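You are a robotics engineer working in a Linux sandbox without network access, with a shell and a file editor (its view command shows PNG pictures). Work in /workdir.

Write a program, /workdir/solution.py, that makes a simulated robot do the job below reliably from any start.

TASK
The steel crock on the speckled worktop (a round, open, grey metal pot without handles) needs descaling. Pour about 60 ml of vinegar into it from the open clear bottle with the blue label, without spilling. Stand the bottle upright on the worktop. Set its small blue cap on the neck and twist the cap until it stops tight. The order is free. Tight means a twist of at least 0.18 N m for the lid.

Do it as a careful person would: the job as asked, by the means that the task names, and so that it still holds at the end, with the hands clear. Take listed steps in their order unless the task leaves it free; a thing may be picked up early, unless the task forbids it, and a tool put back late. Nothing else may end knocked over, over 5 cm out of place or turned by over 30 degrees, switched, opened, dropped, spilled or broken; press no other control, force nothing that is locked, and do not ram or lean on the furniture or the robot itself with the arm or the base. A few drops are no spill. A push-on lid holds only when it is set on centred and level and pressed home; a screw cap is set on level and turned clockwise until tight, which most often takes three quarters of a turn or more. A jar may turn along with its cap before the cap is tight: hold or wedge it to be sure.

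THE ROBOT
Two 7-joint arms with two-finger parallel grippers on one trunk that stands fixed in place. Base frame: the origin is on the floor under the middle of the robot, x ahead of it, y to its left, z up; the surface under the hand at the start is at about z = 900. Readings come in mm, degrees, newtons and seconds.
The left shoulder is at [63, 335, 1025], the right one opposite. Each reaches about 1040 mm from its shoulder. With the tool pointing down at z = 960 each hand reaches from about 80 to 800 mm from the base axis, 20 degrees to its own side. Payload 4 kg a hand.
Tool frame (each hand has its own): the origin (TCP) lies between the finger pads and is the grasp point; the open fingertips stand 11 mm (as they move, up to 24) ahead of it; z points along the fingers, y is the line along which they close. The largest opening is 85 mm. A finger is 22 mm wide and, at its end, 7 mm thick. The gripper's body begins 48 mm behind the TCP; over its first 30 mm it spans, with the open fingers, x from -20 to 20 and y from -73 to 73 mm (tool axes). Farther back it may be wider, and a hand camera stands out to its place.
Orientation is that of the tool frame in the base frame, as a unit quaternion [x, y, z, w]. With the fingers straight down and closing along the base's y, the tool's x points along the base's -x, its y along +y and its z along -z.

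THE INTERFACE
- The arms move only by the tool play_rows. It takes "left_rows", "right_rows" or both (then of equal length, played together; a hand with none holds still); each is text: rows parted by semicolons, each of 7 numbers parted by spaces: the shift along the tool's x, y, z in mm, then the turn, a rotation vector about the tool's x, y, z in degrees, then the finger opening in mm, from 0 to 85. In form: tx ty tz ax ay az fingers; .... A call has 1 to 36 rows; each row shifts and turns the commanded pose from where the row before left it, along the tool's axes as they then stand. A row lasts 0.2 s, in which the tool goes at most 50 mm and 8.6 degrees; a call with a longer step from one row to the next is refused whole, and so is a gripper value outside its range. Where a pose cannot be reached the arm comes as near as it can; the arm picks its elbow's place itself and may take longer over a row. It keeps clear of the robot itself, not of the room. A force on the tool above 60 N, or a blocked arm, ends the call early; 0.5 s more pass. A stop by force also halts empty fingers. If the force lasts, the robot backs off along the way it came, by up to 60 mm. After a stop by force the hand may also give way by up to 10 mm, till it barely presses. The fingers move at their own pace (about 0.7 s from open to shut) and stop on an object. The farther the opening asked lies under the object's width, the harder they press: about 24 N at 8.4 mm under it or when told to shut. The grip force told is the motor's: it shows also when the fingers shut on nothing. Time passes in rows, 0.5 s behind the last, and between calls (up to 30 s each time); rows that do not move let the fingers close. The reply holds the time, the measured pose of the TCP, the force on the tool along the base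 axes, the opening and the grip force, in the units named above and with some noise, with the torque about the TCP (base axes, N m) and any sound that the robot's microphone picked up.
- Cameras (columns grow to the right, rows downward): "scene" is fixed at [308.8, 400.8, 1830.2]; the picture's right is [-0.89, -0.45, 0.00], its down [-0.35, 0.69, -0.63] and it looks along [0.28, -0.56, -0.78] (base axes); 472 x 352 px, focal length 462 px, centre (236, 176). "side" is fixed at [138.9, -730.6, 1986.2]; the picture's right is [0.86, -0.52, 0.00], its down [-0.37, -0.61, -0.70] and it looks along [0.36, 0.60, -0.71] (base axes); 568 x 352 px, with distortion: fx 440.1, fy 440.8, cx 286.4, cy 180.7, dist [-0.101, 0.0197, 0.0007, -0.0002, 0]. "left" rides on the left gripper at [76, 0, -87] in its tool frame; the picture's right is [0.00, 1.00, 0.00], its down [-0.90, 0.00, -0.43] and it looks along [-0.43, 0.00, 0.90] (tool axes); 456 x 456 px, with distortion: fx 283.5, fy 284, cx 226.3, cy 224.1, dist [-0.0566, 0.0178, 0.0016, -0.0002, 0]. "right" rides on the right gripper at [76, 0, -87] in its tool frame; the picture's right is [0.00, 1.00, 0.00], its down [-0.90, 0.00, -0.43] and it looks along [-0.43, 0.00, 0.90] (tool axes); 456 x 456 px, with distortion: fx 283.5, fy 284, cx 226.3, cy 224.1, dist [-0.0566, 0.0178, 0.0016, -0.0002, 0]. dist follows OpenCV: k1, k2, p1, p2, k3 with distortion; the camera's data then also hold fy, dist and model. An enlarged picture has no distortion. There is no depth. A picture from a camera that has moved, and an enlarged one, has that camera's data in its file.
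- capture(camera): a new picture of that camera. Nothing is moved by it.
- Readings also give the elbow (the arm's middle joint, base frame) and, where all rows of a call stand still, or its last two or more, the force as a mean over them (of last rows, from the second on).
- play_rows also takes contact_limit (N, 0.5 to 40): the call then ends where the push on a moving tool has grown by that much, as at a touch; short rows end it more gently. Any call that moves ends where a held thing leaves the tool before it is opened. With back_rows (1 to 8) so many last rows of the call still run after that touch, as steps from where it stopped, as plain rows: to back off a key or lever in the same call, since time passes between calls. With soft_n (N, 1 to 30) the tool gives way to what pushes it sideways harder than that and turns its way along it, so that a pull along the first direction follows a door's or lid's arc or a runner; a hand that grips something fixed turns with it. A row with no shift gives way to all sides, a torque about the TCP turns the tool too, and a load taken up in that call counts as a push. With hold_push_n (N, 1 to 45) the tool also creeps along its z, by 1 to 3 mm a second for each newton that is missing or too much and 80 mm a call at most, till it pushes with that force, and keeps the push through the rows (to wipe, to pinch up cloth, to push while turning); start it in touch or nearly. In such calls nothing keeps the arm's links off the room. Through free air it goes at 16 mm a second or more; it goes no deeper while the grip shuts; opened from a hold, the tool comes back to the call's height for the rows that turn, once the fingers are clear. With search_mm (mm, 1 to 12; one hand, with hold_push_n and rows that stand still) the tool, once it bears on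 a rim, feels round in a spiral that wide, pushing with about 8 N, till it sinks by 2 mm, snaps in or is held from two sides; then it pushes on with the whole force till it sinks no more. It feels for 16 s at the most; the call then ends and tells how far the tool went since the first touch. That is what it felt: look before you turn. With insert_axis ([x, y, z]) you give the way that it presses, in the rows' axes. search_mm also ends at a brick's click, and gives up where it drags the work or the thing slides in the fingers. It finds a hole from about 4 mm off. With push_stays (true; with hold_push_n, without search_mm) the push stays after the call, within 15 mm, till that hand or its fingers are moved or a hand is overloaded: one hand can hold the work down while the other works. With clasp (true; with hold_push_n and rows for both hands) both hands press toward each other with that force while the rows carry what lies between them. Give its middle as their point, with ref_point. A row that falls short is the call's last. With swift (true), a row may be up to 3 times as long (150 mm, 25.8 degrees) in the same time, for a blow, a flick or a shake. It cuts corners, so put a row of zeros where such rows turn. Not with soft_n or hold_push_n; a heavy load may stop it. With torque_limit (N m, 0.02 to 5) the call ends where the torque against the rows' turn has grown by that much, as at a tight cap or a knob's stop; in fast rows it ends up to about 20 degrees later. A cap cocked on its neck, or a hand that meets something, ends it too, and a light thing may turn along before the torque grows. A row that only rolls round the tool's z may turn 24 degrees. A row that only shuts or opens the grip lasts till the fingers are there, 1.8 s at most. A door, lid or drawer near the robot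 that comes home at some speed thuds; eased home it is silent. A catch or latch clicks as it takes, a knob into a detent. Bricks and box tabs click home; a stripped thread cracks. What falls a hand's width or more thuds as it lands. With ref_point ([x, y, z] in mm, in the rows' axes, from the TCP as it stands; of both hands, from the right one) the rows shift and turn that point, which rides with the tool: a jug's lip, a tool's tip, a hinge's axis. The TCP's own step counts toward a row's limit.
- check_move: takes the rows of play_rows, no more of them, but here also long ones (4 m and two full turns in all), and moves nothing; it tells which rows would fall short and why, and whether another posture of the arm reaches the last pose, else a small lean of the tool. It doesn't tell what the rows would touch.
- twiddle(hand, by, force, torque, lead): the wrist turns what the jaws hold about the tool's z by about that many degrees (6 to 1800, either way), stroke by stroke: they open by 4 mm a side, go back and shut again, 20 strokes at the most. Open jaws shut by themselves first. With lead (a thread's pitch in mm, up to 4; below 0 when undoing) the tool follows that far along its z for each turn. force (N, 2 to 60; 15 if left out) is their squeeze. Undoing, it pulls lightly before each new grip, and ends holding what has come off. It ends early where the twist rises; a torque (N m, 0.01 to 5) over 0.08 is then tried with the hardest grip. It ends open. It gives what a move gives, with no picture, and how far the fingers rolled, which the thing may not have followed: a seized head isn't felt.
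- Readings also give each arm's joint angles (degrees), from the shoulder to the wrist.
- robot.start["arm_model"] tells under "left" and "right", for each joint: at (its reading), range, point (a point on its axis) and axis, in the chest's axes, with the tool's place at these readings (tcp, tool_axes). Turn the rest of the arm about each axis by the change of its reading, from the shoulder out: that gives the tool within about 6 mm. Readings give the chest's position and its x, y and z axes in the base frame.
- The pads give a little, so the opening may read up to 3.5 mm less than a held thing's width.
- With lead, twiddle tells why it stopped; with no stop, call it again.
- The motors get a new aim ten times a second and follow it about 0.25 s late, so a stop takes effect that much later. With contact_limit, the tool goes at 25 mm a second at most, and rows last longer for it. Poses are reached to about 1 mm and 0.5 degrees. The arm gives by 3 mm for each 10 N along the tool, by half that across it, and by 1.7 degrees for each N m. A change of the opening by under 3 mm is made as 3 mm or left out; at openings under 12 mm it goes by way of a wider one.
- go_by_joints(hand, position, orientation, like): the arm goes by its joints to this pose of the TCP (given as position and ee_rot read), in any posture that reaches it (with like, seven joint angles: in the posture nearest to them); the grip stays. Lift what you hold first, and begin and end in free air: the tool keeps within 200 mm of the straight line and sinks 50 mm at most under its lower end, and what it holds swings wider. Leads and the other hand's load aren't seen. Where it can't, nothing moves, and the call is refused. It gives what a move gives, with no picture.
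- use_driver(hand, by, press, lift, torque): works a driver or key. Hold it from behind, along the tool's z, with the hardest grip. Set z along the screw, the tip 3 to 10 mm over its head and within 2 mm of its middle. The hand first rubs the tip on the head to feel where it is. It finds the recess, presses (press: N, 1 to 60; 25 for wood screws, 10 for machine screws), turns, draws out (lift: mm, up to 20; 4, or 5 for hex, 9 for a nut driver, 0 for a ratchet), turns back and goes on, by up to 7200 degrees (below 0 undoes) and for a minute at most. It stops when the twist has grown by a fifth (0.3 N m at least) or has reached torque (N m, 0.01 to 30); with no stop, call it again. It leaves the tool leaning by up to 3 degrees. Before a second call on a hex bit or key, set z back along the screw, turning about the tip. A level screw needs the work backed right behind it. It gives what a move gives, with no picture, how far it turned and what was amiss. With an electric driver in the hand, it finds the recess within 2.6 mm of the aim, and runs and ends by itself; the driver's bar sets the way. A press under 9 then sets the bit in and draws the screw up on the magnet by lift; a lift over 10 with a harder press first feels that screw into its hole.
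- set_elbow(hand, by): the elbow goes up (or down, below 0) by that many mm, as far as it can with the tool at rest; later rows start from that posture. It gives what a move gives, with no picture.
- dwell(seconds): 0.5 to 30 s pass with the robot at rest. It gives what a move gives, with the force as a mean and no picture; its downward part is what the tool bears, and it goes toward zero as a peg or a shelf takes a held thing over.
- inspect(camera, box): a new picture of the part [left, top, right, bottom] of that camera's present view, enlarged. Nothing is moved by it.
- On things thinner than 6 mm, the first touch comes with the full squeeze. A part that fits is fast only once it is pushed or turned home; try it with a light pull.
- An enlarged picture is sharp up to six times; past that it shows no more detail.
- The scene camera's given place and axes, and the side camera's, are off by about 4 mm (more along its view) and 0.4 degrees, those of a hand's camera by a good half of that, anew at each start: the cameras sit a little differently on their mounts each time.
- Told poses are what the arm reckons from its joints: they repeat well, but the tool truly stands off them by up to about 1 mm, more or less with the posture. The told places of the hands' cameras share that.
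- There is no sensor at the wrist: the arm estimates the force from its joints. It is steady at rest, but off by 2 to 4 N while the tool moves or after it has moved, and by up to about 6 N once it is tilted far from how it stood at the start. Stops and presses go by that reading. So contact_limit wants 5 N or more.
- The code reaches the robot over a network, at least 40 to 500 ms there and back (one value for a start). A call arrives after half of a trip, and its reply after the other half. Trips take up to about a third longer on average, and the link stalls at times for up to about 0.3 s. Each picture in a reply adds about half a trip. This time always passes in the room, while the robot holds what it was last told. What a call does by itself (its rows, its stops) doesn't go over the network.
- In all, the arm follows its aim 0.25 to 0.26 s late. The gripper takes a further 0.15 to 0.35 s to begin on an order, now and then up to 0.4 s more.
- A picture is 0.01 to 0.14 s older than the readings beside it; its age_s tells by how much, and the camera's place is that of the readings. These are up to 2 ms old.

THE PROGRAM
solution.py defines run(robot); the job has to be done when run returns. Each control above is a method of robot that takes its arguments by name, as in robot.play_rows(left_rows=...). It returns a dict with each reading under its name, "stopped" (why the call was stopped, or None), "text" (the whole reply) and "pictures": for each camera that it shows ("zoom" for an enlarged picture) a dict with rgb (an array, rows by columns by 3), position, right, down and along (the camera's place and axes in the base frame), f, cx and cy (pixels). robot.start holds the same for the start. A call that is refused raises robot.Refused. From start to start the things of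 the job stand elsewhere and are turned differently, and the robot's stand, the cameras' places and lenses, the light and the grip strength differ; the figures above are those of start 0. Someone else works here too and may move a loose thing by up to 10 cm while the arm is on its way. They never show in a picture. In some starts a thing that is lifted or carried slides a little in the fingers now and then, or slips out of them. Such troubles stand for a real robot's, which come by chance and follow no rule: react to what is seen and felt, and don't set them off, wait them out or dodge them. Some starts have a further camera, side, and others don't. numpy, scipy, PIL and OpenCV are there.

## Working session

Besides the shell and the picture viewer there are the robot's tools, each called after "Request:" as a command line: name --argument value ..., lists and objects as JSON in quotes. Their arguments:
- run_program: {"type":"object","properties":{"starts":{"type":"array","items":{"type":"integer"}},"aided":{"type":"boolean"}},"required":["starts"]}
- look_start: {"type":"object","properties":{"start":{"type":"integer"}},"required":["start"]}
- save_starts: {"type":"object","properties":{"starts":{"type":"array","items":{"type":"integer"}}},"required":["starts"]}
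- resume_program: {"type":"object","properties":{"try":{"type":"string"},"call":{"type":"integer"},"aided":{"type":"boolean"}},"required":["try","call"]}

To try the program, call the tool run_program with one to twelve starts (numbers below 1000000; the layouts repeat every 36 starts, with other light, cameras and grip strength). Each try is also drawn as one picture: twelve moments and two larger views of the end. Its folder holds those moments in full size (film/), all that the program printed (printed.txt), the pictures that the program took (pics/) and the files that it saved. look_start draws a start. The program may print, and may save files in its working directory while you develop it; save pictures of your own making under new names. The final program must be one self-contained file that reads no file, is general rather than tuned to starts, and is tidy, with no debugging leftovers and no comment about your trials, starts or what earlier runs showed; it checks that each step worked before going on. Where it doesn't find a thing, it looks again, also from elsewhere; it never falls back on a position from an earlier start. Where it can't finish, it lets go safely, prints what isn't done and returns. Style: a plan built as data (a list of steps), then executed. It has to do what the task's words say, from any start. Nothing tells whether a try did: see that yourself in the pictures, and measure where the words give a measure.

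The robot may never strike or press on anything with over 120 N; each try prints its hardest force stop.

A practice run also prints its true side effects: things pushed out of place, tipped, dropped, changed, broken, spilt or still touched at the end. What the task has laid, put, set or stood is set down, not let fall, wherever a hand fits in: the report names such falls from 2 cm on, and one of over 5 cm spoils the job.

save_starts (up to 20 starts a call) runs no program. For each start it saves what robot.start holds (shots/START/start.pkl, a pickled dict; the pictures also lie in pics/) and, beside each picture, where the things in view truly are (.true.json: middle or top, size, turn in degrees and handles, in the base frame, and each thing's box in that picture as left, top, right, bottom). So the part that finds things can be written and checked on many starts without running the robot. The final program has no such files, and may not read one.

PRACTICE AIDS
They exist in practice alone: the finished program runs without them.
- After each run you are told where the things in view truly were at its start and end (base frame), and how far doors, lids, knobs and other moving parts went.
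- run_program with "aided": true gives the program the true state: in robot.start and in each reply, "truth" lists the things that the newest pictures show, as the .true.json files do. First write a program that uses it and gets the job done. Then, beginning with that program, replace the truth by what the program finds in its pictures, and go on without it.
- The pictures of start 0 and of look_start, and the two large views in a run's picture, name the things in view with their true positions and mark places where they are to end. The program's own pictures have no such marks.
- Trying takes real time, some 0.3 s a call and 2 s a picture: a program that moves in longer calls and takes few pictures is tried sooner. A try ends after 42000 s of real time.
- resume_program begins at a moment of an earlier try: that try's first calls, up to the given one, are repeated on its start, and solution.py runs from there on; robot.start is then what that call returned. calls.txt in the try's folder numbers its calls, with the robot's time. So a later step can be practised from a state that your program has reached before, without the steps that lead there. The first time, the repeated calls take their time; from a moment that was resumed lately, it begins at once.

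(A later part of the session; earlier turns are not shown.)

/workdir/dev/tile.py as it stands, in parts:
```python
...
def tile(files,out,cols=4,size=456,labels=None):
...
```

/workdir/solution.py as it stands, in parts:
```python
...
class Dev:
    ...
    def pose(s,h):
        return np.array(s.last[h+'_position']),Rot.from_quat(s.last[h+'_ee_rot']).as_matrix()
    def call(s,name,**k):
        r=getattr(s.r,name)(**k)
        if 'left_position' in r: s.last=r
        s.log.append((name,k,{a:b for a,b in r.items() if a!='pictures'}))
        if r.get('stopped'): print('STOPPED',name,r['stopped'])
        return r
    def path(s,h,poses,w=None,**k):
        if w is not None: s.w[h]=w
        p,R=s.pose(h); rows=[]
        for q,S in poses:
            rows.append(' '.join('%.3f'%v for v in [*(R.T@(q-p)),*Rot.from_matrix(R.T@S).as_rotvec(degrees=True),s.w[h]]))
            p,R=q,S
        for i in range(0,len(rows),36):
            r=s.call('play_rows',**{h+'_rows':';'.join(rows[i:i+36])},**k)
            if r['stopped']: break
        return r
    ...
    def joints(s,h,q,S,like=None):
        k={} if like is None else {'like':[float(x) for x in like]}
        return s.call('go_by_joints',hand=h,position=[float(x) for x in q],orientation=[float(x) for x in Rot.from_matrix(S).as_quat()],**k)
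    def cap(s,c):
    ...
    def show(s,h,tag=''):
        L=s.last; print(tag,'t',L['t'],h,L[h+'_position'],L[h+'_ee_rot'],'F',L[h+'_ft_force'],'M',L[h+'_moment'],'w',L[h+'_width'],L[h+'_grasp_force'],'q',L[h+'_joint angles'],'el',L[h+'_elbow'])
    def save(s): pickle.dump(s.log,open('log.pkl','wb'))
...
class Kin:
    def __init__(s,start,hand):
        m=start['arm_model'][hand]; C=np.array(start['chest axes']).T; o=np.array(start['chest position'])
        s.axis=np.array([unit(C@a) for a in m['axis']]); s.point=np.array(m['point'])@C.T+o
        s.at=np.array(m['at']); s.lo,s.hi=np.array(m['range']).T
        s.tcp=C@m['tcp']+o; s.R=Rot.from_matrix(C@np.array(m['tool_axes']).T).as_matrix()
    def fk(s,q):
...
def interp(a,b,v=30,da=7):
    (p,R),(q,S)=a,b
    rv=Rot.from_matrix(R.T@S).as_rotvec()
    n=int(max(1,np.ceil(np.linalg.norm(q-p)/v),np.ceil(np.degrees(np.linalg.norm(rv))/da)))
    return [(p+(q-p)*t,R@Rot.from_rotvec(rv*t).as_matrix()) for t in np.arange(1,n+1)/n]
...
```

View /workdir/v/a.jpg

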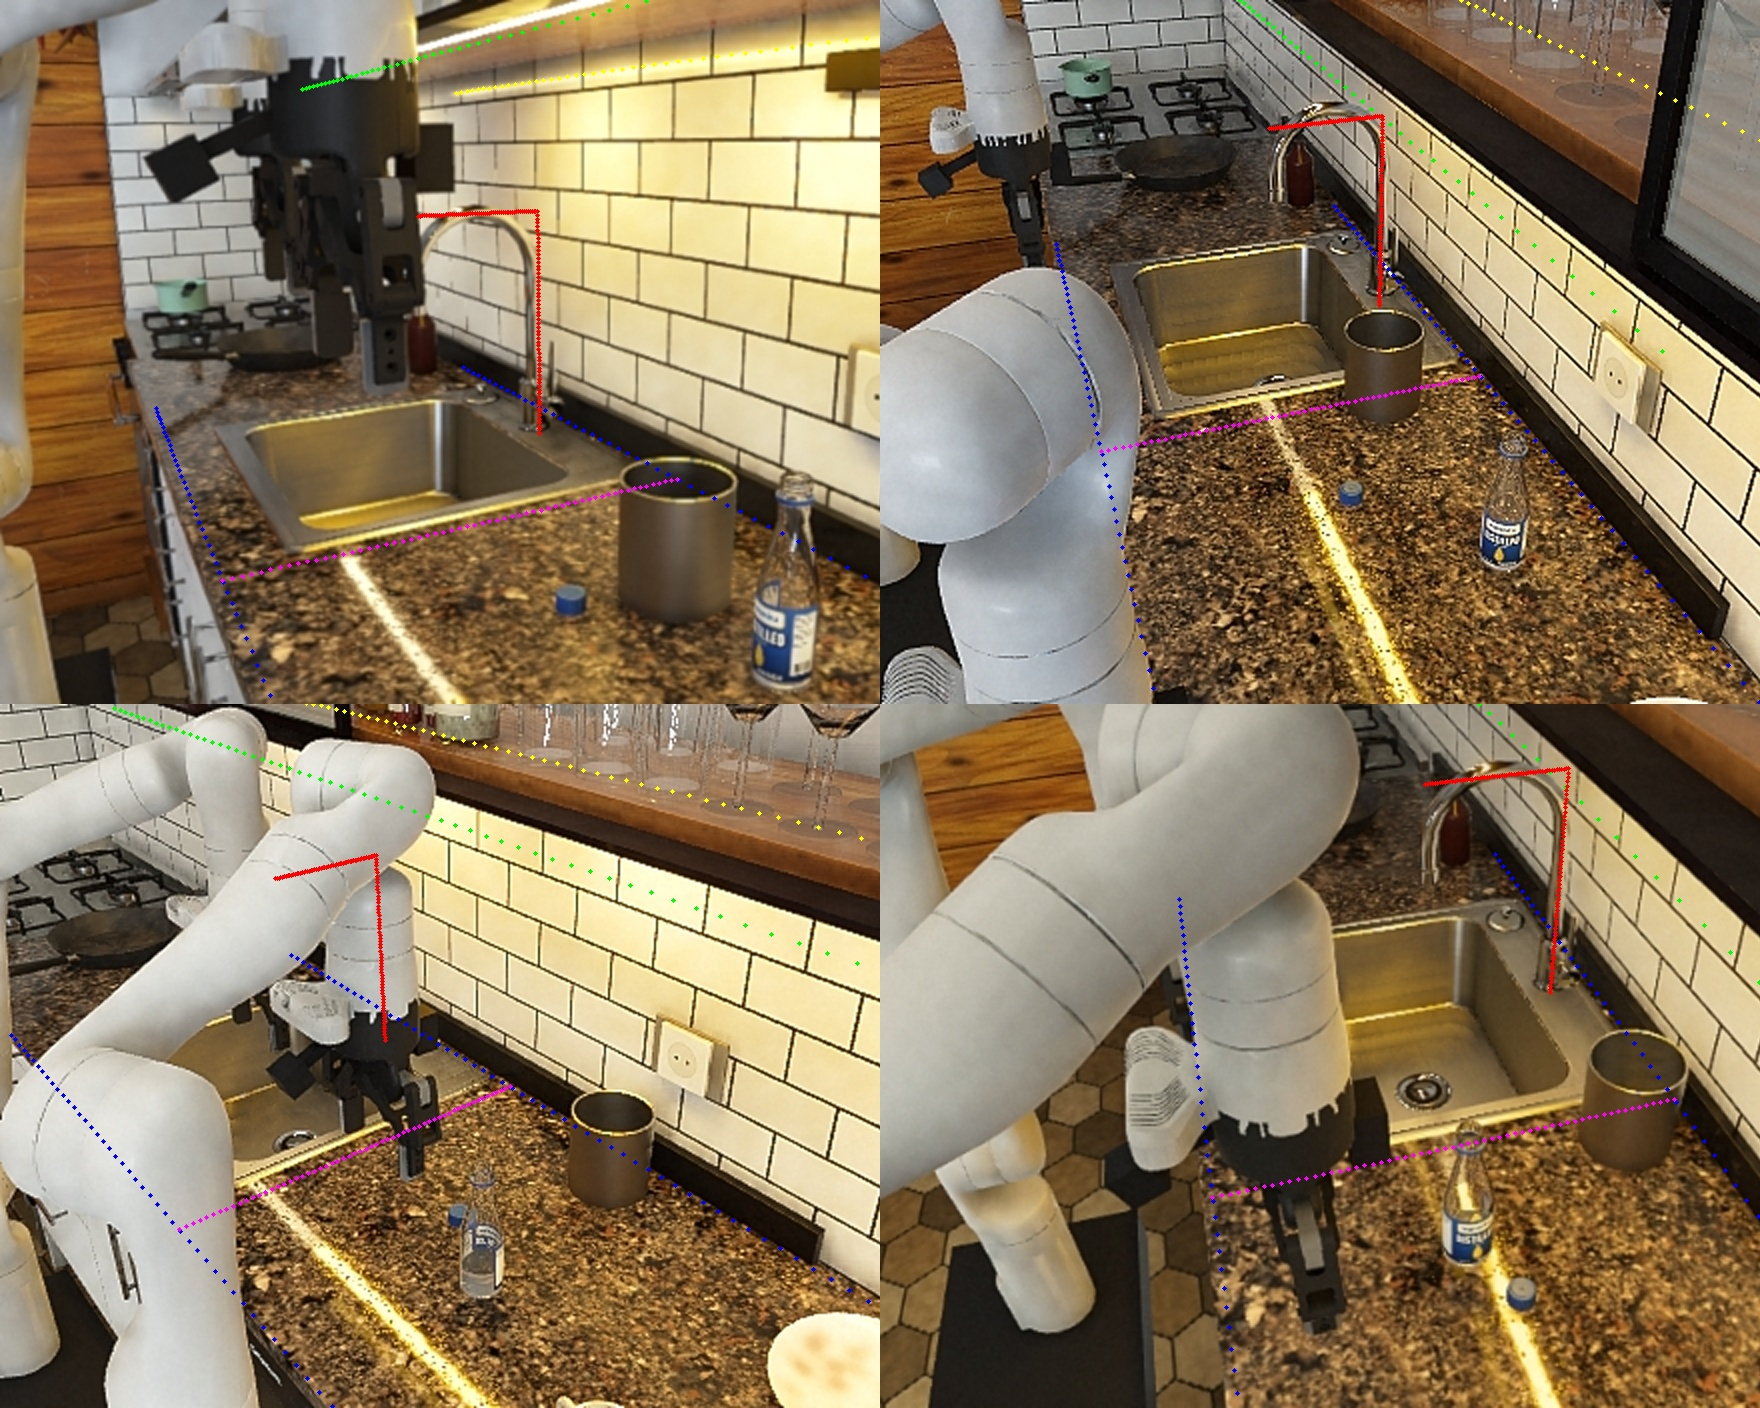

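```bash
cd /workdir
mkdir -p src; cat > src/core.py <<'E'
"""Pour 60 ml of vinegar into the steel crock, stand the bottle up and screw its cap on.

One hand (the holder) takes the bottle from the side, reads the level with its camera and tilts
the bottle to the angle at which 60 ml less stay in it. The other hand (the helper) watches the
crock, then fetches the cap and twists it on while the holder steadies the bottle.
Lengths are in mm, angles in degrees, places in the base frame.
"""
import cv2
import numpy as np
from scipy import ndimage, optimize
from scipy.spatial.transform import Rotation

# The things.
TOP = 900.0
BOTTLE_R, BOTTLE_H, MOUTH_R = 26.5, 186.0, 13.0
RING_R, RING_LOW, RING_HIGH = 16.0, 163.0, 167.0
LABEL_LOW, LABEL_HIGH = 8.0, 72.0
CAP_R, CAP_H = 16.0, 18.0
CROCK_R, CROCK_H = 58.0, 125.0
CLUTTER_H = 100.0

# The furniture, from the worktop's front edge and the sink's near edge.
WORKTOP_DEPTH = 596.0
CABINET_FROM, CABINET_Z = 285.0, 1465.0
TAP_FROM, TAP_SIDE, TAP_Z = 325.0, 210.0, 1270.0

# How the bottle is held and carried.
GRIP_PITCH, GRIP_HEIGHT = 10.0, 58.0
STAND_OFF, CARRY_LIFT = 110.0, 35.0
FULL_ROLL = 106.0
OPEN = 85.0

UP = np.array([0.0, 0.0, 1.0])
OTHER = {"left": "right", "right": "left"}
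SIDE = {"left": 1.0, "right": -1.0}
CAMERA_AT = np.array([76.0, 0.0, -87.0])
CAMERA_TILT = 25.4


class Failed(Exception):
    """A step could not be done."""


# ---------------------------------------------------------------- geometry

def unit(v):
    v = np.asarray(v, float)
    return v / np.linalg.norm(v, axis=-1, keepdims=True)


def heading(yaw):
    a = np.radians(yaw)
    return np.stack([np.cos(a), np.sin(a), np.zeros_like(a)], -1)


def bearing(v):
    return np.degrees(np.arctan2(v[..., 1], v[..., 0]))


def at_height(xy, z):
    xy = np.asarray(xy, float)[..., :2]
    return np.concatenate([xy, np.broadcast_to(z, xy.shape[:-1])[..., None]], -1)


def tool_axes(yaw, pitch, roll=0.0):
    """Fingers toward `yaw`, `pitch` below level; the camera is on top at a roll of 0."""
    yaw, pitch, roll = np.broadcast_arrays(yaw, pitch, roll)
    level = Rotation.from_euler("ZYX", np.stack([yaw, pitch, roll], -1), degrees=True)
    return level.as_matrix() @ np.array([[0.0, 0, 1], [0, -1, 0], [1, 0, 0]])


def turn_between(a, b):
    """The turn from axes a to axes b, as a rotation vector in a's own frame."""
    return Rotation.from_matrix(np.swapaxes(a, -1, -2) @ b).as_rotvec(degrees=True)


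def between(p0, axes0, p1, axes1, t):
    turn = Rotation.from_rotvec(turn_between(axes0, axes1) * t, degrees=True).as_matrix()
    return p0 + (p1 - p0) * t, axes0 @ turn


def steps_for(p0, axes0, p1, axes1, shift, turn):
    far = np.linalg.norm(p1 - p0, axis=-1).max() / shift
    round_ = np.linalg.norm(turn_between(axes0, axes1), axis=-1).max() / turn
    return int(max(1, np.ceil(far), np.ceil(round_)))


class Grip:
    """Where the bottle sits in the holder, in the tool's axes."""

    def __init__(self, height=GRIP_HEIGHT, depth=0.0, pitch=GRIP_PITCH):
        a = np.radians(pitch)
        self.height, self.depth, self.pitch = height, depth, pitch
        self.axis = np.array([np.cos(a), 0.0, -np.sin(a)])
        self.ahead = np.array([np.sin(a), 0.0, np.cos(a)])
        self.foot = self.ahead * depth - self.axis * height

    def point(self, height):
        return self.foot + np.multiply.outer(height, self.axis)

    def balls(self):
        return self.point(np.array([27.0, 60, 92, 122, 148, 172])), np.array([27.0, 27, 27, 22, 16, 16])

    def tilt(self, axes):
        return np.degrees(np.arccos(np.clip((axes @ self.axis)[..., 2], -1, 1)))

    def roll_for(self, tilt):
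        a = np.radians(self.pitch)
        return np.degrees(np.arccos((np.cos(np.radians(tilt)) - np.sin(a) ** 2) / np.cos(a) ** 2))

    def upright(self, xy, yaw, lift=0.0):
        """The tool's pose with the bottle's foot `lift` above xy."""
        axes = tool_axes(yaw, self.pitch)
        return at_height(xy, TOP + lift) - axes @ self.foot, axes

    def pouring(self, crock, yaw, side, roll):
        """The tool's pose, rolled to one side, with the lip over the crock's middle."""
        axes = tool_axes(yaw, self.pitch, side * roll)
        axis = axes @ self.axis
        outward = unit(axis * [1, 1, 0])
        under = unit(axis * axis[..., 2:] - UP)
        tilt = self.tilt(axes)
        lip = at_height(crock, TOP + CROCK_H + np.interp(tilt, [60, 75, 90], [52, 34, 22]))
        lip = lip - outward * np.interp(tilt, [60, 80], [25, 12])[..., None]
        return lip - under * MOUTH_R - axes @ self.point(BOTTLE_H), axes

    def beside(self, crock, yaw, side):
        """Where the bottle stands upright before it is rolled toward the crock."""
        return at_height(crock, TOP) + heading(yaw + 90.0 * side) * 155.0 + heading(yaw) * 15.0


# ---------------------------------------------------------------- the arms and the room

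def hand_balls(opening):
    """Balls that cover the gripper, its camera and the wrist's camera housing."""
    w = opening / 2
    balls = np.array([
        [0, 0, -135, 44], [0, 0, -92, 42], [-42, 0, -95, 20], [76, 0, -87, 22], [55, 0, -108, 16],
        [52, 25, -162, 28], [52, -25, -162, 28], [0, 46, -64, 24], [0, -46, -64, 24],
        [0, w + 14, -38, 18], [0, -w - 14, -38, 18], [0, w + 2, -12, 12], [0, -w - 2, -12, 12],
        [0, w + 2, 8, 11], [0, -w - 2, 8, 11]], float)
    return balls[:, :3], balls[:, 3]


class Arm:
    """Kinematics of one arm, for many postures at once."""
    LINKS = [(1, 3, 0.3, 50), (1, 3, 0.55, 50), (1, 3, 0.8, 52), (3, 5, 0.0, 68), (3, 5, 0.25, 50),
             (3, 5, 0.5, 48), (3, 5, 0.75, 50), (5, 6, 0.0, 60), (5, 6, 0.4, 46), (5, 6, 0.75, 44)]

    def __init__(self, start, name):
        model, chest = start["arm_model"][name], np.array(start["chest axes"]).T
        origin = np.array(start["chest position"])
        self.axis = unit(np.array(model["axis"]) @ chest.T)
        self.point = np.array(model["point"]) @ chest.T + origin
        self.zero = np.array(model["at"])
        self.low, self.high = np.array(model["range"]).T
        self.tcp = chest @ model["tcp"] + origin
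        self.axes = Rotation.from_matrix(chest @ np.array(model["tool_axes"]).T).as_matrix()
        self.cross = [np.cross(np.eye(3), a) for a in self.axis]

    def forward(self, q):
        """The tool's place and axes, and each joint's axis and place."""
        angle = np.radians(np.atleast_2d(q) - self.zero)
        sin, cos = np.sin(angle)[..., None, None], np.cos(angle)[..., None, None]
        turn, shift = np.tile(np.eye(3), (len(angle), 1, 1)), np.zeros((len(angle), 3))
        axes, points = [], []
        for i, k in enumerate(self.cross):
            axes.append(turn @ self.axis[i])
            points.append(turn @ self.point[i] + shift)
            turn = turn @ (np.eye(3) + sin[:, i] * k + (1 - cos[:, i]) * (k @ k))
            shift = points[-1] - turn @ self.point[i]
        return turn @ self.tcp + shift, turn @ self.axes, np.stack(axes, 1), np.stack(points, 1)

    def follow(self, q, p, axes, rounds=2):
        """Least joint motion from q to a pose, as the arm itself moves; and what is missing."""
        for left in range(rounds, -1, -1):
            tcp, now, joint_axes, points = self.forward(q)
            twist = np.cross(now, axes, axis=-2).sum(-1) / 2
            away = np.einsum("...ij,...ij->...", now, axes) < 1
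            twist[away] = unit(twist[away] + 1e-6)
            error = np.hstack([(p - tcp) / 300, twist])
            if not left:
                return q, np.linalg.norm(error, axis=1) * 300
            jac = np.concatenate([np.cross(joint_axes, tcp[:, None] - points) / 300, joint_axes], 2)
            square = jac.transpose(0, 2, 1) @ jac + 1e-4 * np.eye(6)
            step = (jac @ np.linalg.solve(square, error[..., None]))[..., 0]
            q = q + np.degrees(step / np.maximum(1, 2 * np.abs(step).max(1, keepdims=True)))

    def slack(self, q):
        """Degrees to the nearest joint limit."""
        return np.minimum(q - self.low, self.high - q).min(-1)

    def seeds(self, count):
        """Varied postures with the elbow up, to start the search for a pose from."""
        low, high = [-80, 5, -80, 30, -170, -110, -170], [80, 60, 80, 130, 170, 110, 170]
        return np.random.default_rng(count).uniform(low, high, (count, 7))

    def balls(self, q, opening, load=None):
        """Centres and radii of balls that cover the arm, the hand and what it holds."""
        tcp, axes, _, points = self.forward(q)
        local, radii = hand_balls(opening)
        if load is not None:
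            local, radii = np.vstack([local, load[0]]), np.r_[radii, load[1]]
        links = np.stack([points[:, a] * (1 - t) + points[:, b] * t for a, b, t, _ in self.LINKS], 1)
        centres = np.concatenate([links, tcp[:, None] + local @ axes.transpose(0, 2, 1)], 1)
        return centres, np.r_[[link[3] for link in self.LINKS], radii]


def box_gap(points, low, high):
    out = np.maximum(np.array(low) - points, points - np.array(high))
    return np.linalg.norm(np.maximum(out, 0), axis=-1) + np.minimum(out.max(-1), 0)


class Room:
    """What an arm has to keep clear of: furniture, upright cylinders and the other arm."""

    def __init__(self, front, sink, cylinders=(), balls=None, floor=TOP):
        far = 1e4
        self.front, self.floor, self.cylinders, self.balls = front, floor, list(cylinders), balls
        self.boxes = [([front + WORKTOP_DEPTH - 20, -far, 0], [far, far, far]),
                      ([front + CABINET_FROM, -far, CABINET_Z], [far, far, far]),
                      ([front + TAP_FROM, sink + TAP_SIDE, 0], [far, sink + TAP_SIDE + 90, TAP_Z]),
                      ([-far, -far, 0], [-150, far, far])]

    def gap(self, centres, radii):
        """The least free space round each set of balls; less is needed over the bare top."""
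        x, y, z = np.moveaxis(centres, -1, 0)
        gap = np.hypot(np.maximum(self.front - 40 - x, 0), np.maximum(z - self.floor, 0)) + 20
        for low, high in self.boxes:
            gap = np.minimum(gap, box_gap(centres, low, high))
        for cx, cy, radius, height in self.cylinders:
            out, above = np.hypot(x - cx, y - cy) - radius, z - TOP - height
            gap = np.minimum(gap, np.hypot(np.maximum(out, 0), np.maximum(above, 0)) + 8)
        if self.balls is not None:
            others, sizes = self.balls
            square = (centres ** 2).sum(-1)[..., None] - 2 * centres @ others.T + (others ** 2).sum(-1)
            gap = np.minimum(gap, (np.sqrt(np.maximum(square, 0)) - sizes).min(-1) - 15)
        return (gap - radii).min(-1)


def safety(arm, q, room, opening, load=None):
    """1 and more is ample room and joint range, 0 is none."""
    centres, radii = arm.balls(q, opening, load)
    outer = slice(7, None)
    own = np.linalg.norm(centres[:, outer, None] - centres[:, None, :2], axis=-1).min(-1) - 50
    base = np.hypot(np.linalg.norm(centres[:, outer, :2] - arm.point[0, :2], axis=-1),
                    np.maximum(centres[:, outer, 2] - arm.point[1, 2], 0)) - 60
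    gap = np.minimum(room.gap(centres, radii), (np.minimum(own, base) - radii[outer]).min(-1))
    return np.minimum((gap - 10) / 15, (arm.slack(q) - 2) / 10)


class Routes:
    """Many candidate routes of one arm, grown together and thinned out as they go."""

    def __init__(self, arm, q):
        self.arm, self.q = arm, np.atleast_2d(np.array(q, float))
        self.p, self.axes = arm.forward(self.q)[:2]
        self.safe, self.cost = np.full(len(self.q), 1.5), np.zeros(len(self.q))
        self.notes = {}

    def __len__(self):
        return len(self.q)

    def __getitem__(self, name):
        return self.notes[name]

    def keep(self, index):
        self.q, self.p, self.axes = self.q[index], self.p[index], self.axes[index]
        self.safe, self.cost = self.safe[index], self.cost[index]
        self.notes = {name: value[index] for name, value in self.notes.items()}
        return self

    def fork(self, **choices):
        """Branch every route over all combinations of these choices."""
        for name, values in choices.items():
            values, count = np.array(values, float), len(self)
            self.keep(np.repeat(np.arange(count), len(values)))
            self.notes[name] = values[np.tile(np.arange(len(values)), count)]
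        return self

    def worth(self):
        return np.minimum(self.safe, 1) + 0.2 * np.minimum(self.safe, 1.5) - self.cost

    def best(self, count):
        return self.keep(np.argsort(-self.worth())[:count])

    def rate(self, room, opening, load, missing):
        now = safety(self.arm, self.q, room, opening, load)
        self.safe = np.minimum(self.safe, np.where(missing < 2, now, -1))
        return self.safe > 0

    def jump(self, p, axes, room, opening=OPEN, load=None):
        """Begin at these poses, in whatever posture lies near each route's present one."""
        if not len(self):
            return self
        p, axes = np.broadcast_to(p, self.p.shape), np.broadcast_to(axes, self.axes.shape)
        q, missing = self.arm.follow(self.q, p, axes, 25)
        self.q, self.p, self.axes = (q + 180) % 360 - 180, p, axes
        self.notes["posture"] = self.q
        elbow = self.arm.forward(self.q)[3][:, 3]
        self.cost = self.cost + np.maximum(1330 - elbow[:, 2], 0) / 1500 + (self.q[:, 1] < 0) * 0.2
        return self.keep(self.rate(room, opening, load, missing))

    def go(self, p, axes, room, opening=OPEN, load=None):
        """Go on along straight lines to these poses."""
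        if not len(self):
            return self
        self.notes["to"] = np.broadcast_to(p, self.p.shape)
        self.notes["to_axes"] = np.broadcast_to(axes, self.axes.shape)
        count = steps_for(self.p, self.axes, self["to"], self["to_axes"], 30, 9)
        for left in range(count, 0, -1):
            self.p, self.axes = between(self.p, self.axes, self["to"], self["to_axes"], 1 / left)
            q, missing = self.arm.follow(self.q, self.p, self.axes)
            self.cost = self.cost + np.abs(q - self.q).max(1) / 2500
            self.q = q
            if not len(self.keep(self.rate(room, opening, load, missing))):
                break
        return self

    def winner(self):
        if not len(self):
            return None
        self.best(1)
        return {"safe": self.safe[0], "worth": self.worth()[0], "q": self.q[0],
                **{name: value[0] for name, value in self.notes.items()}}


def joint_path(arm, q0, q1, room, opening):
    """Postures from q0 to q1, straight in the joints or by way of one more posture."""
    rng = np.random.default_rng(0)
    vias = (q0 + q1) / 2 + np.vstack([np.zeros(7), rng.normal(0, 1, (600, 7)) * rng.uniform(10, 50, (600, 1))])
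    t = np.linspace(0, 1, 13)[:, None, None]
    paths = np.concatenate([q0 + (vias - q0) * t, (vias + (q1 - vias) * t)[1:]])
    ends = safety(arm, np.array([q0, q1]), room, opening).min()
    safe = safety(arm, paths[1:-1].reshape(-1, 7), room, opening).reshape(-1, len(vias)).min(0)
    length = np.linalg.norm(vias - q0, axis=1) + np.linalg.norm(vias - q1, axis=1)
    best = np.argmax(np.minimum(safe, 2) - length / 400)
    if safe[best] < min(0.2, ends - 0.1):
        return None
    hops = []
    for a, b in [(q0, q1)] if best == 0 else [(q0, vias[best]), (vias[best], q1)]:
        count = int(np.ceil(np.abs(b - a).max() / 50))
        hops += [a + (b - a) * (i + 1) / count for i in range(count)]
    return hops


# ---------------------------------------------------------------- the robot

class Rig:
    """The robot's controls, with the commanded poses kept track of."""

    def __init__(self, robot):
        self.robot, self.now = robot, robot.start
        self.arm = {hand: Arm(robot.start, hand) for hand in SIDE}
        self.aim = {hand: self.pose(hand) for hand in SIDE}
        self.opening = {hand: OPEN for hand in SIDE}

    def call(self, name, **arguments):
        reply = getattr(self.robot, name)(**arguments)
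        if "left_position" in reply:
            self.now = reply
        return reply

    def pose(self, hand):
        return np.array(self.now[hand + "_position"]), Rotation.from_quat(self.now[hand + "_ee_rot"]).as_matrix()

    def joints(self, hand):
        return np.array(self.now[hand + "_joint angles"])

    def width(self, hand):
        return self.now[hand + "_width"]

    def balls(self, hand):
        centres, radii = self.arm[hand].balls(self.joints(hand), self.width(hand))
        return centres[0], radii

    def arrived(self, hand):
        (p, axes), (aim, aim_axes) = self.pose(hand), self.aim[hand]
        return np.linalg.norm(p - aim) < 5 and np.linalg.norm(turn_between(axes, aim_axes)) < 2.5

    def play(self, hand, poses, **options):
        """One row to each pose; true if the hand got there without a stop."""
        for first in range(0, len(poses), 36):
            rows = []
            for p, axes in poses[first:first + 36]:
                aim, aim_axes = self.aim[hand]
                row = [*(aim_axes.T @ (p - aim)), *turn_between(aim_axes, axes), self.opening[hand]]
                rows.append(" ".join(f"{value:.3f}" for value in row))
                self.aim[hand] = (p, axes)
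            reply = self.call("play_rows", **{hand + "_rows": ";".join(rows)}, **options)
            if reply["stopped"] or not self.arrived(hand):
                self.aim[hand] = self.pose(hand)
                return False
        return True

    def move(self, hand, *goals, shift=25.0, turn=6.0, **options):
        """Straight lines through the goals, at most `shift` mm and `turn` degrees a row."""
        poses, last = [], self.aim[hand]
        for goal in goals:
            count = steps_for(*last, *goal, shift, turn)
            poses += [between(*last, *goal, (i + 1) / count) for i in range(count)]
            last = goal
        return self.play(hand, poses, **options)

    def shift(self, hand, by, **options):
        p, axes = self.aim[hand]
        return self.move(hand, (p + by, axes), **options)

    def fingers(self, hand, opening):
        self.opening[hand] = opening
        self.play(hand, [self.aim[hand]])
        return self.width(hand)

    def wait(self, seconds):
        self.call("dwell", seconds=seconds)

    def swing(self, hand, q, room):
        """Take the empty hand to a posture along a free way in the joints."""
        arm = self.arm[hand]
        hops = joint_path(arm, self.joints(hand), q, room, self.width(hand))
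        if hops is None:
            return False
        for hop in hops:
            p, axes = (value[0] for value in arm.forward(hop)[:2])
            try:
                reply = self.call("go_by_joints", hand=hand, position=p.tolist(), like=hop.tolist(),
                                  orientation=Rotation.from_matrix(axes).as_quat().tolist())
            except self.robot.Refused:
                return False
            self.aim[hand] = (p, axes)
            if reply["stopped"] or not self.arrived(hand):
                self.aim[hand] = self.pose(hand)
                return False
        return True

    def capture(self, camera):
        return Picture(self.call("capture", camera=camera)["pictures"][camera])

    def enlarge(self, camera, box):
        return Picture(self.call("inspect", camera=camera, box=[int(round(v)) for v in box])["pictures"]["zoom"])

E
cat > src/plan.py <<'E'

# ---------------------------------------------------------------- planning

def plan_grasp(routes, bottle, room, room_without_bottle):
    """Grow routes that come down before the bottle, slide round it and lift it."""
    grip = Grip()
    routes.fork(grasp_yaw=np.arange(-135, 136, 15))
    p, axes = grip.upright(bottle, routes["grasp_yaw"])
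    routes.jump(p - heading(routes["grasp_yaw"]) * STAND_OFF + UP * 120, axes, room)
    routes.go(routes.p - UP * 120, routes.axes, room)
    routes.go(*grip.upright(bottle, routes["grasp_yaw"]), room_without_bottle)
    return routes.go(routes.p + UP * CARRY_LIFT, routes.axes, room_without_bottle, 2 * BOTTLE_R)


def plan_pour(routes, grip, crock, room):
    """Grow routes that carry the bottle beside the crock, pour and come upright again."""
    held = dict(room=room, opening=2 * BOTTLE_R, load=grip.balls())
    routes.fork(pour_yaw=np.arange(-120, 121, 15), side=[-1, 1], carry_lift=[CARRY_LIFT, CROCK_H + 30])
    routes.keep(np.abs(routes["pour_yaw"] - bearing(routes.axes[:, :, 2])) < 110)
    routes.cost += (routes["carry_lift"] - CARRY_LIFT) / 400

    def beside(lift):
        return grip.upright(grip.beside(crock, routes["pour_yaw"], routes["side"]), routes["pour_yaw"], lift)

    def rolled(roll):
        return grip.pouring(crock, routes["pour_yaw"], routes["side"], roll)

    legs = [lambda: (at_height(routes.p, TOP + grip.height + routes["carry_lift"]), routes.axes),
            lambda: beside(routes["carry_lift"]), lambda: rolled(60), lambda: rolled(FULL_ROLL),
            lambda: rolled(60), lambda: beside(CARRY_LIFT)]
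    for leg in legs:
        if len(routes):
            routes.go(*leg(), **held)
    return routes


def plan_set_down(routes, grip, spots, room):
    """Grow routes that stand the bottle on one of the spots (x, y, cost) and draw back from it."""
    held = dict(room=room, opening=2 * BOTTLE_R, load=grip.balls())
    routes.fork(spot=spots, stand_yaw=np.arange(-105, 106, 15), return_lift=[CARRY_LIFT, CROCK_H + 30])
    routes.keep(np.abs(routes["stand_yaw"] - bearing(routes.axes[:, :, 2])) < 70)
    routes.cost += routes["spot"][:, 2] + (routes["return_lift"] - CARRY_LIFT) / 400
    legs = [(lambda: (at_height(routes.p, TOP + grip.height + routes["return_lift"]), routes.axes), held),
            (lambda: grip.upright(routes["spot"], routes["stand_yaw"], routes["return_lift"]), held),
            (lambda: grip.upright(routes["spot"], routes["stand_yaw"]), dict(room=room)),
            (lambda: (routes.p - heading(routes["stand_yaw"]) * 70, routes.axes), dict(room=room))]
    for leg, how in legs:
        if len(routes):
            routes.go(*leg(), **how)
    return routes

E
cat > dev/layouts.py <<'E'
import pickle,json,glob,numpy as np
def layout(s):
    s%=36; th={}
    for f in glob.glob(f'/workdir/shots/{s}/pics/*.true.json'):
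        for t in json.load(open(f))['things']: th[t['name']]=t
    W=th['right kitchen unit worktop']['top']
    return dict(front=W[0]-298,sink=W[1]+790,bottle=np.array(th['condiment bottle']['centre'][:2]),yaw=th['condiment bottle']['yaw'],crock=np.array(th['steel crock']['centre'][:2]),cap=np.array([W[0],W[1]+538]),mug=np.array(th['mug']['centre'][:2]) if 'mug' in th else None,plate=np.array([W[0]+160,W[1]+18]))
def start(s): return pickle.load(open(f'/workdir/shots/{s%36}/start.pkl','rb'))
E
cat > dev/t3.py <<'E'
import sys,time; sys.path.insert(0,'dev')
from layouts import *
exec(open('src/core.py').read()); exec(open('src/plan.py').read())
np.set_printoptions(precision=0,suppress=True,linewidth=200)
print(tool_axes(0,0).round(2),tool_axes(0,0,90).round(2), tool_axes(0,90,180).round(2))
for s in range(36):
    L=layout(s); st=start(s); out=[]
    cyl=[(*L['crock'],58,125),(*L['cap'],16,18),(*L['plate'],108,22)]+([(*L['mug'],65,100)] if L['mug'] is not None else [])
    t=time.time()
    for h in SIDE:
        arm=Arm(st,h); r0=Room(L['front'],L['sink'],cyl); r1=Room(L['front'],L['sink'],cyl+[(*L['bottle'],27,186)])
        r=plan_grasp(Routes(arm,arm.seeds(40)),L['bottle'],r1,r0); n1=len(r)
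        r=plan_pour(r.best(40),Grip(),L['crock'],r0); n2=len(r)
        w=r.winner()
        out.append(f"{h[0]} n {n1} {n2} "+('-'*50 if w is None else f"safe {w['safe']:.2f} worth {w['worth']:.2f} gy {w['grasp_yaw']:.0f} py {w['pour_yaw']:.0f} s {w['side']:.0f} lift {w['carry_lift']:.0f}"))
    print(s,L['bottle'],L['crock'],' | '.join(out),'%.1fs'%(time.time()-t))
E
python3 dev/t3.py
```

```text
[[ 0.  0.  1.]
 [ 0. -1.  0.]
 [ 1.  0.  0.]] [[ 0.  0.  1.]
 [-1. -0.  0.]
 [ 0. -1.  0.]] [[-1. -0.  0.]
 [-0.  1.  0.]
 [-0. -0. -1.]]Traceback (most recent call last):
  File "/workdir/dev/t3.py", line 13, in <module>
    r=plan_pour(r.best(40),Grip(),L['crock'],r0); n2=len(r)
  File "<string>", line 33, in plan_pour
  File "<string>", line 29, in <lambda>
  File "<string>", line 26, in rolled
  File "<string>", line 123, in pouring
  File "<string>", line 62, in at_height
    return _broadcast_to(array, shape, subok=subok, readonly=True)
    raise ValueError('cannot broadcast a non-scalar to a scalar array')
ValueError: cannot broadcast a non-scalar to a scalar array
```

```bash
cd /workdir; python3 - <<'E'
s=open('src/core.py').read()
s=s.replace('''    xy = np.asarray(xy, float)[..., :2]
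    return np.concatenate([xy, np.broadcast_to(z, xy.shape[:-1])[..., None]], -1)''','''    xy = np.asarray(xy, float)
    return np.stack(np.broadcast_arrays(xy[..., 0], xy[..., 1], z), -1)''')
open('src/core.py','w').write(s)
E
sed -i '/^print(tool_axes/d' dev/t3.py; python3 dev/t3.py
```

```text
0 [ 510. -167.] [858. 102.] l n 254 460 safe 1.15 worth 1.16 gy -75 py -45 s -1 lift 35 | r n 87 211 safe 1.10 worth 1.12 gy -30 py 45 s 1 lift 35 2.5s
1 [ 318. -163.] [ 744. -206.] l n 80 351 safe 1.15 worth 1.15 gy -105 py -75 s -1 lift 35 | r n 21 206 safe 1.08 worth 1.07 gy -60 py -60 s -1 lift 35 1.7s
2 [405.  34.] [ 722. -141.] l n 110 445 safe 1.15 worth 1.15 gy -90 py -75 s -1 lift 35 | r n 104 523 safe 1.15 worth 1.14 gy 90 py 60 s 1 lift 35 2.3s
3 [ 529. -381.] [749.  23.] l n 176 799 safe 1.15 worth 1.16 gy -45 py -15 s -1 lift 35 | r n 73 408 safe 1.15 worth 1.14 gy -60 py -15 s -1 lift 35 3.0s
4 [ 501. -462.] [ 730. -202.] l n 213 616 safe 1.15 worth 1.16 gy -60 py -45 s -1 lift 35 | r n 67 515 safe 1.15 worth 1.12 gy -90 py -60 s -1 lift 35 2.7s
5 [ 674. -179.] [686.  -8.] l n 137 600 safe 1.15 worth 1.16 gy -30 py -45 s -1 lift 35 | r n 128 524 safe 1.15 worth 1.13 gy -15 py -15 s -1 lift 35 2.4s
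6 [666. -55.] [793. -13.] l n 160 464 safe 1.15 worth 1.16 gy -60 py -60 s -1 lift 35 | r n 120 371 safe 1.15 worth 1.14 gy 75 py 60 s 1 lift 35 2.2s
7 [ 390. -116.] [ 623. -227.] l n 110 596 safe 1.15 worth 1.15 gy -90 py -75 s -1 lift 35 | r n 93 483 safe 1.15 worth 1.12 gy 105 py 90 s 1 lift 35 2.3s
8 [372.  47.] [737.  19.] l n 65 492 safe 1.15 worth 1.13 gy -90 py -45 s -1 lift 35 | r n 57 498 safe 1.15 worth 1.13 gy 0 py 30 s 1 lift 35 2.5s
9 [431. -86.] [ 662. -149.] l n 139 591 safe 1.15 worth 1.15 gy -90 py -75 s -1 lift 35 | r n 110 545 safe 1.15 worth 1.13 gy 90 py 60 s 1 lift 35 2.3s
10 [ 682. -128.] [724. 185.] l n 265 792 safe 1.15 worth 1.16 gy -30 py -30 s -1 lift 35 | r n 275 572 safe 1.15 worth 1.15 gy 45 py 30 s -1 lift 35 3.0s
11 [ 417. -100.] [ 593. -112.] l n 110 632 safe 1.15 worth 1.14 gy -90 py -75 s -1 lift 35 | r n 102 540 safe 1.15 worth 1.12 gy 105 py 105 s 1 lift 35 2.3s
12 [545. 145.] [786. 257.] l n 123 377 safe 1.15 worth 1.14 gy -60 py -45 s -1 lift 35 | r n 188 161 safe 1.15 worth 1.16 gy 0 py 45 s 1 lift 35 2.4s
13 [ 652. -198.] [815. 116.] l n 131 711 safe 1.15 worth 1.17 gy -45 py -30 s -1 lift 35 | r n 144 350 safe 1.14 worth 1.15 gy -30 py 45 s 1 lift 35 2.8s
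14 [ 520. -100.] [798. -50.] l n 156 414 safe 1.15 worth 1.16 gy -75 py -60 s -1 lift 35 | r n 102 357 safe 1.15 worth 1.14 gy -30 py -15 s -1 lift 35 2.4s
15 [816. -96.] [799. 268.] l n 165 763 safe 1.15 worth 1.16 gy -30 py 0 s -1 lift 35 | r n 153 364 safe 1.15 worth 1.16 gy 0 py 15 s -1 lift 35 3.0s
16 [417. -72.] [811. -50.] l n 131 408 safe 1.15 worth 1.15 gy -90 py -60 s -1 lift 35 | r n 118 409 safe 1.15 worth 1.14 gy 90 py 60 s 1 lift 35 2.2s
17 [456.  -9.] [731. 154.] l n 123 518 safe 1.15 worth 1.13 gy -90 py -45 s -1 lift 35 | r n 63 511 safe 1.15 worth 1.14 gy 0 py 45 s 1 lift 35 2.6s
18 [586. -88.] [772.  34.] l n 205 554 safe 1.15 worth 1.15 gy -15 py -15 s -1 lift 35 | r n 141 420 safe 1.15 worth 1.15 gy -15 py 30 s 1 lift 35 2.5s
19 [652. 292.] [740. 102.] l n 197 644 safe 1.15 worth 1.14 gy -45 py -30 s 1 lift 35 | r n 188 520 safe 1.15 worth 1.16 gy 45 py 45 s 1 lift 35 2.6s
20 [538. -76.] [ 832. -157.] l n 200 339 safe 1.15 worth 1.15 gy -75 py -60 s -1 lift 35 | r n 181 548 safe 1.15 worth 1.14 gy 75 py 45 s 1 lift 35 2.5s
21 [355. -64.] [806. -14.] l n 90 330 safe 1.15 worth 1.13 gy -105 py -45 s -1 lift 35 | r n 31 309 safe 1.15 worth 1.10 gy -30 py -45 s -1 lift 35 2.2s
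22 [569.  80.] [806. 211.] l n 147 397 safe 1.15 worth 1.15 gy -60 py -45 s -1 lift 35 | r n 222 222 safe 1.15 worth 1.16 gy 0 py 45 s 1 lift 35 2.2s
23 [595.  60.] [784. 184.] l n 183 685 safe 1.15 worth 1.15 gy -60 py -45 s -1 lift 35 | r n 256 459 safe 1.15 worth 1.16 gy 0 py 45 s 1 lift 35 2.4s
24 [ 583. -507.] [ 745. -305.] l n 121 448 safe 1.15 worth 1.14 gy -60 py -60 s -1 lift 35 | r n 75 475 safe 1.15 worth 1.12 gy -75 py -75 s -1 lift 35 2.1s
25 [ 608. -126.] [807. -13.] l n 230 574 safe 1.15 worth 1.17 gy -60 py -45 s -1 lift 35 | r n 205 549 safe 1.15 worth 1.15 gy -15 py -15 s -1 lift 35 2.5s
26 [307. -45.] [784. 157.] l n 60 254 safe 1.07 worth 1.11 gy -105 py -30 s -1 lift 35 | r n 15 92 safe 1.15 worth 1.09 gy 135 py 60 s 1 lift 35 1.5s
27 [416. -55.] [866. -23.] l n 133 294 safe 1.15 worth 1.14 gy -90 py -60 s -1 lift 35 | r n 47 295 safe 1.01 worth 1.10 gy -30 py 30 s 1 lift 35 2.6s
28 [640. -27.] [861. 195.] l n 282 568 safe 1.15 worth 1.15 gy 0 py -15 s -1 lift 35 | r n 259 249 safe 1.00 worth 1.12 gy 75 py 45 s 1 lift 35 2.5s
29 [391.  56.] [798.  21.] l n 99 400 safe 1.15 worth 1.14 gy -90 py -60 s -1 lift 35 | r n 83 358 safe 1.15 worth 1.14 gy 0 py 30 s 1 lift 35 2.2s
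30 [ 512. -187.] [768.  89.] l n 219 658 safe 1.15 worth 1.15 gy -75 py -45 s -1 lift 35 | r n 149 422 safe 1.15 worth 1.14 gy 75 py 60 s 1 lift 35 2.7s
31 [ 644. -257.] [ 674. -110.] l n 141 564 safe 1.15 worth 1.15 gy -15 py -30 s -1 lift 35 | r n 148 795 safe 1.15 worth 1.14 gy 45 py 30 s -1 lift 35 2.5s
32 [ 744. -260.] [749.  10.] l n 165 720 safe 1.15 worth 1.15 gy -45 py -45 s -1 lift 35 | r n 275 591 safe 1.15 worth 1.15 gy 30 py 15 s -1 lift 35 2.7s
33 [ 347. -103.] [852. 133.] l n 95 260 safe 1.15 worth 1.14 gy -105 py -45 s -1 lift 35 | r n 35 151 safe 1.15 worth 1.09 gy -30 py -30 s -1 lift 35 2.2s
34 [ 591. -205.] [666. 150.] l n 200 838 safe 1.15 worth 1.15 gy -30 py -15 s -1 lift 35 | r n 174 466 safe 1.15 worth 1.14 gy -30 py 0 s -1 lift 35 3.1s
35 [398.  60.] [854.  33.] l n 86 322 safe 1.00 worth 1.11 gy -90 py -60 s -1 lift 35 | r n 62 266 safe 1.15 worth 1.14 gy 0 py 30 s 1 lift 35 2.5s
```

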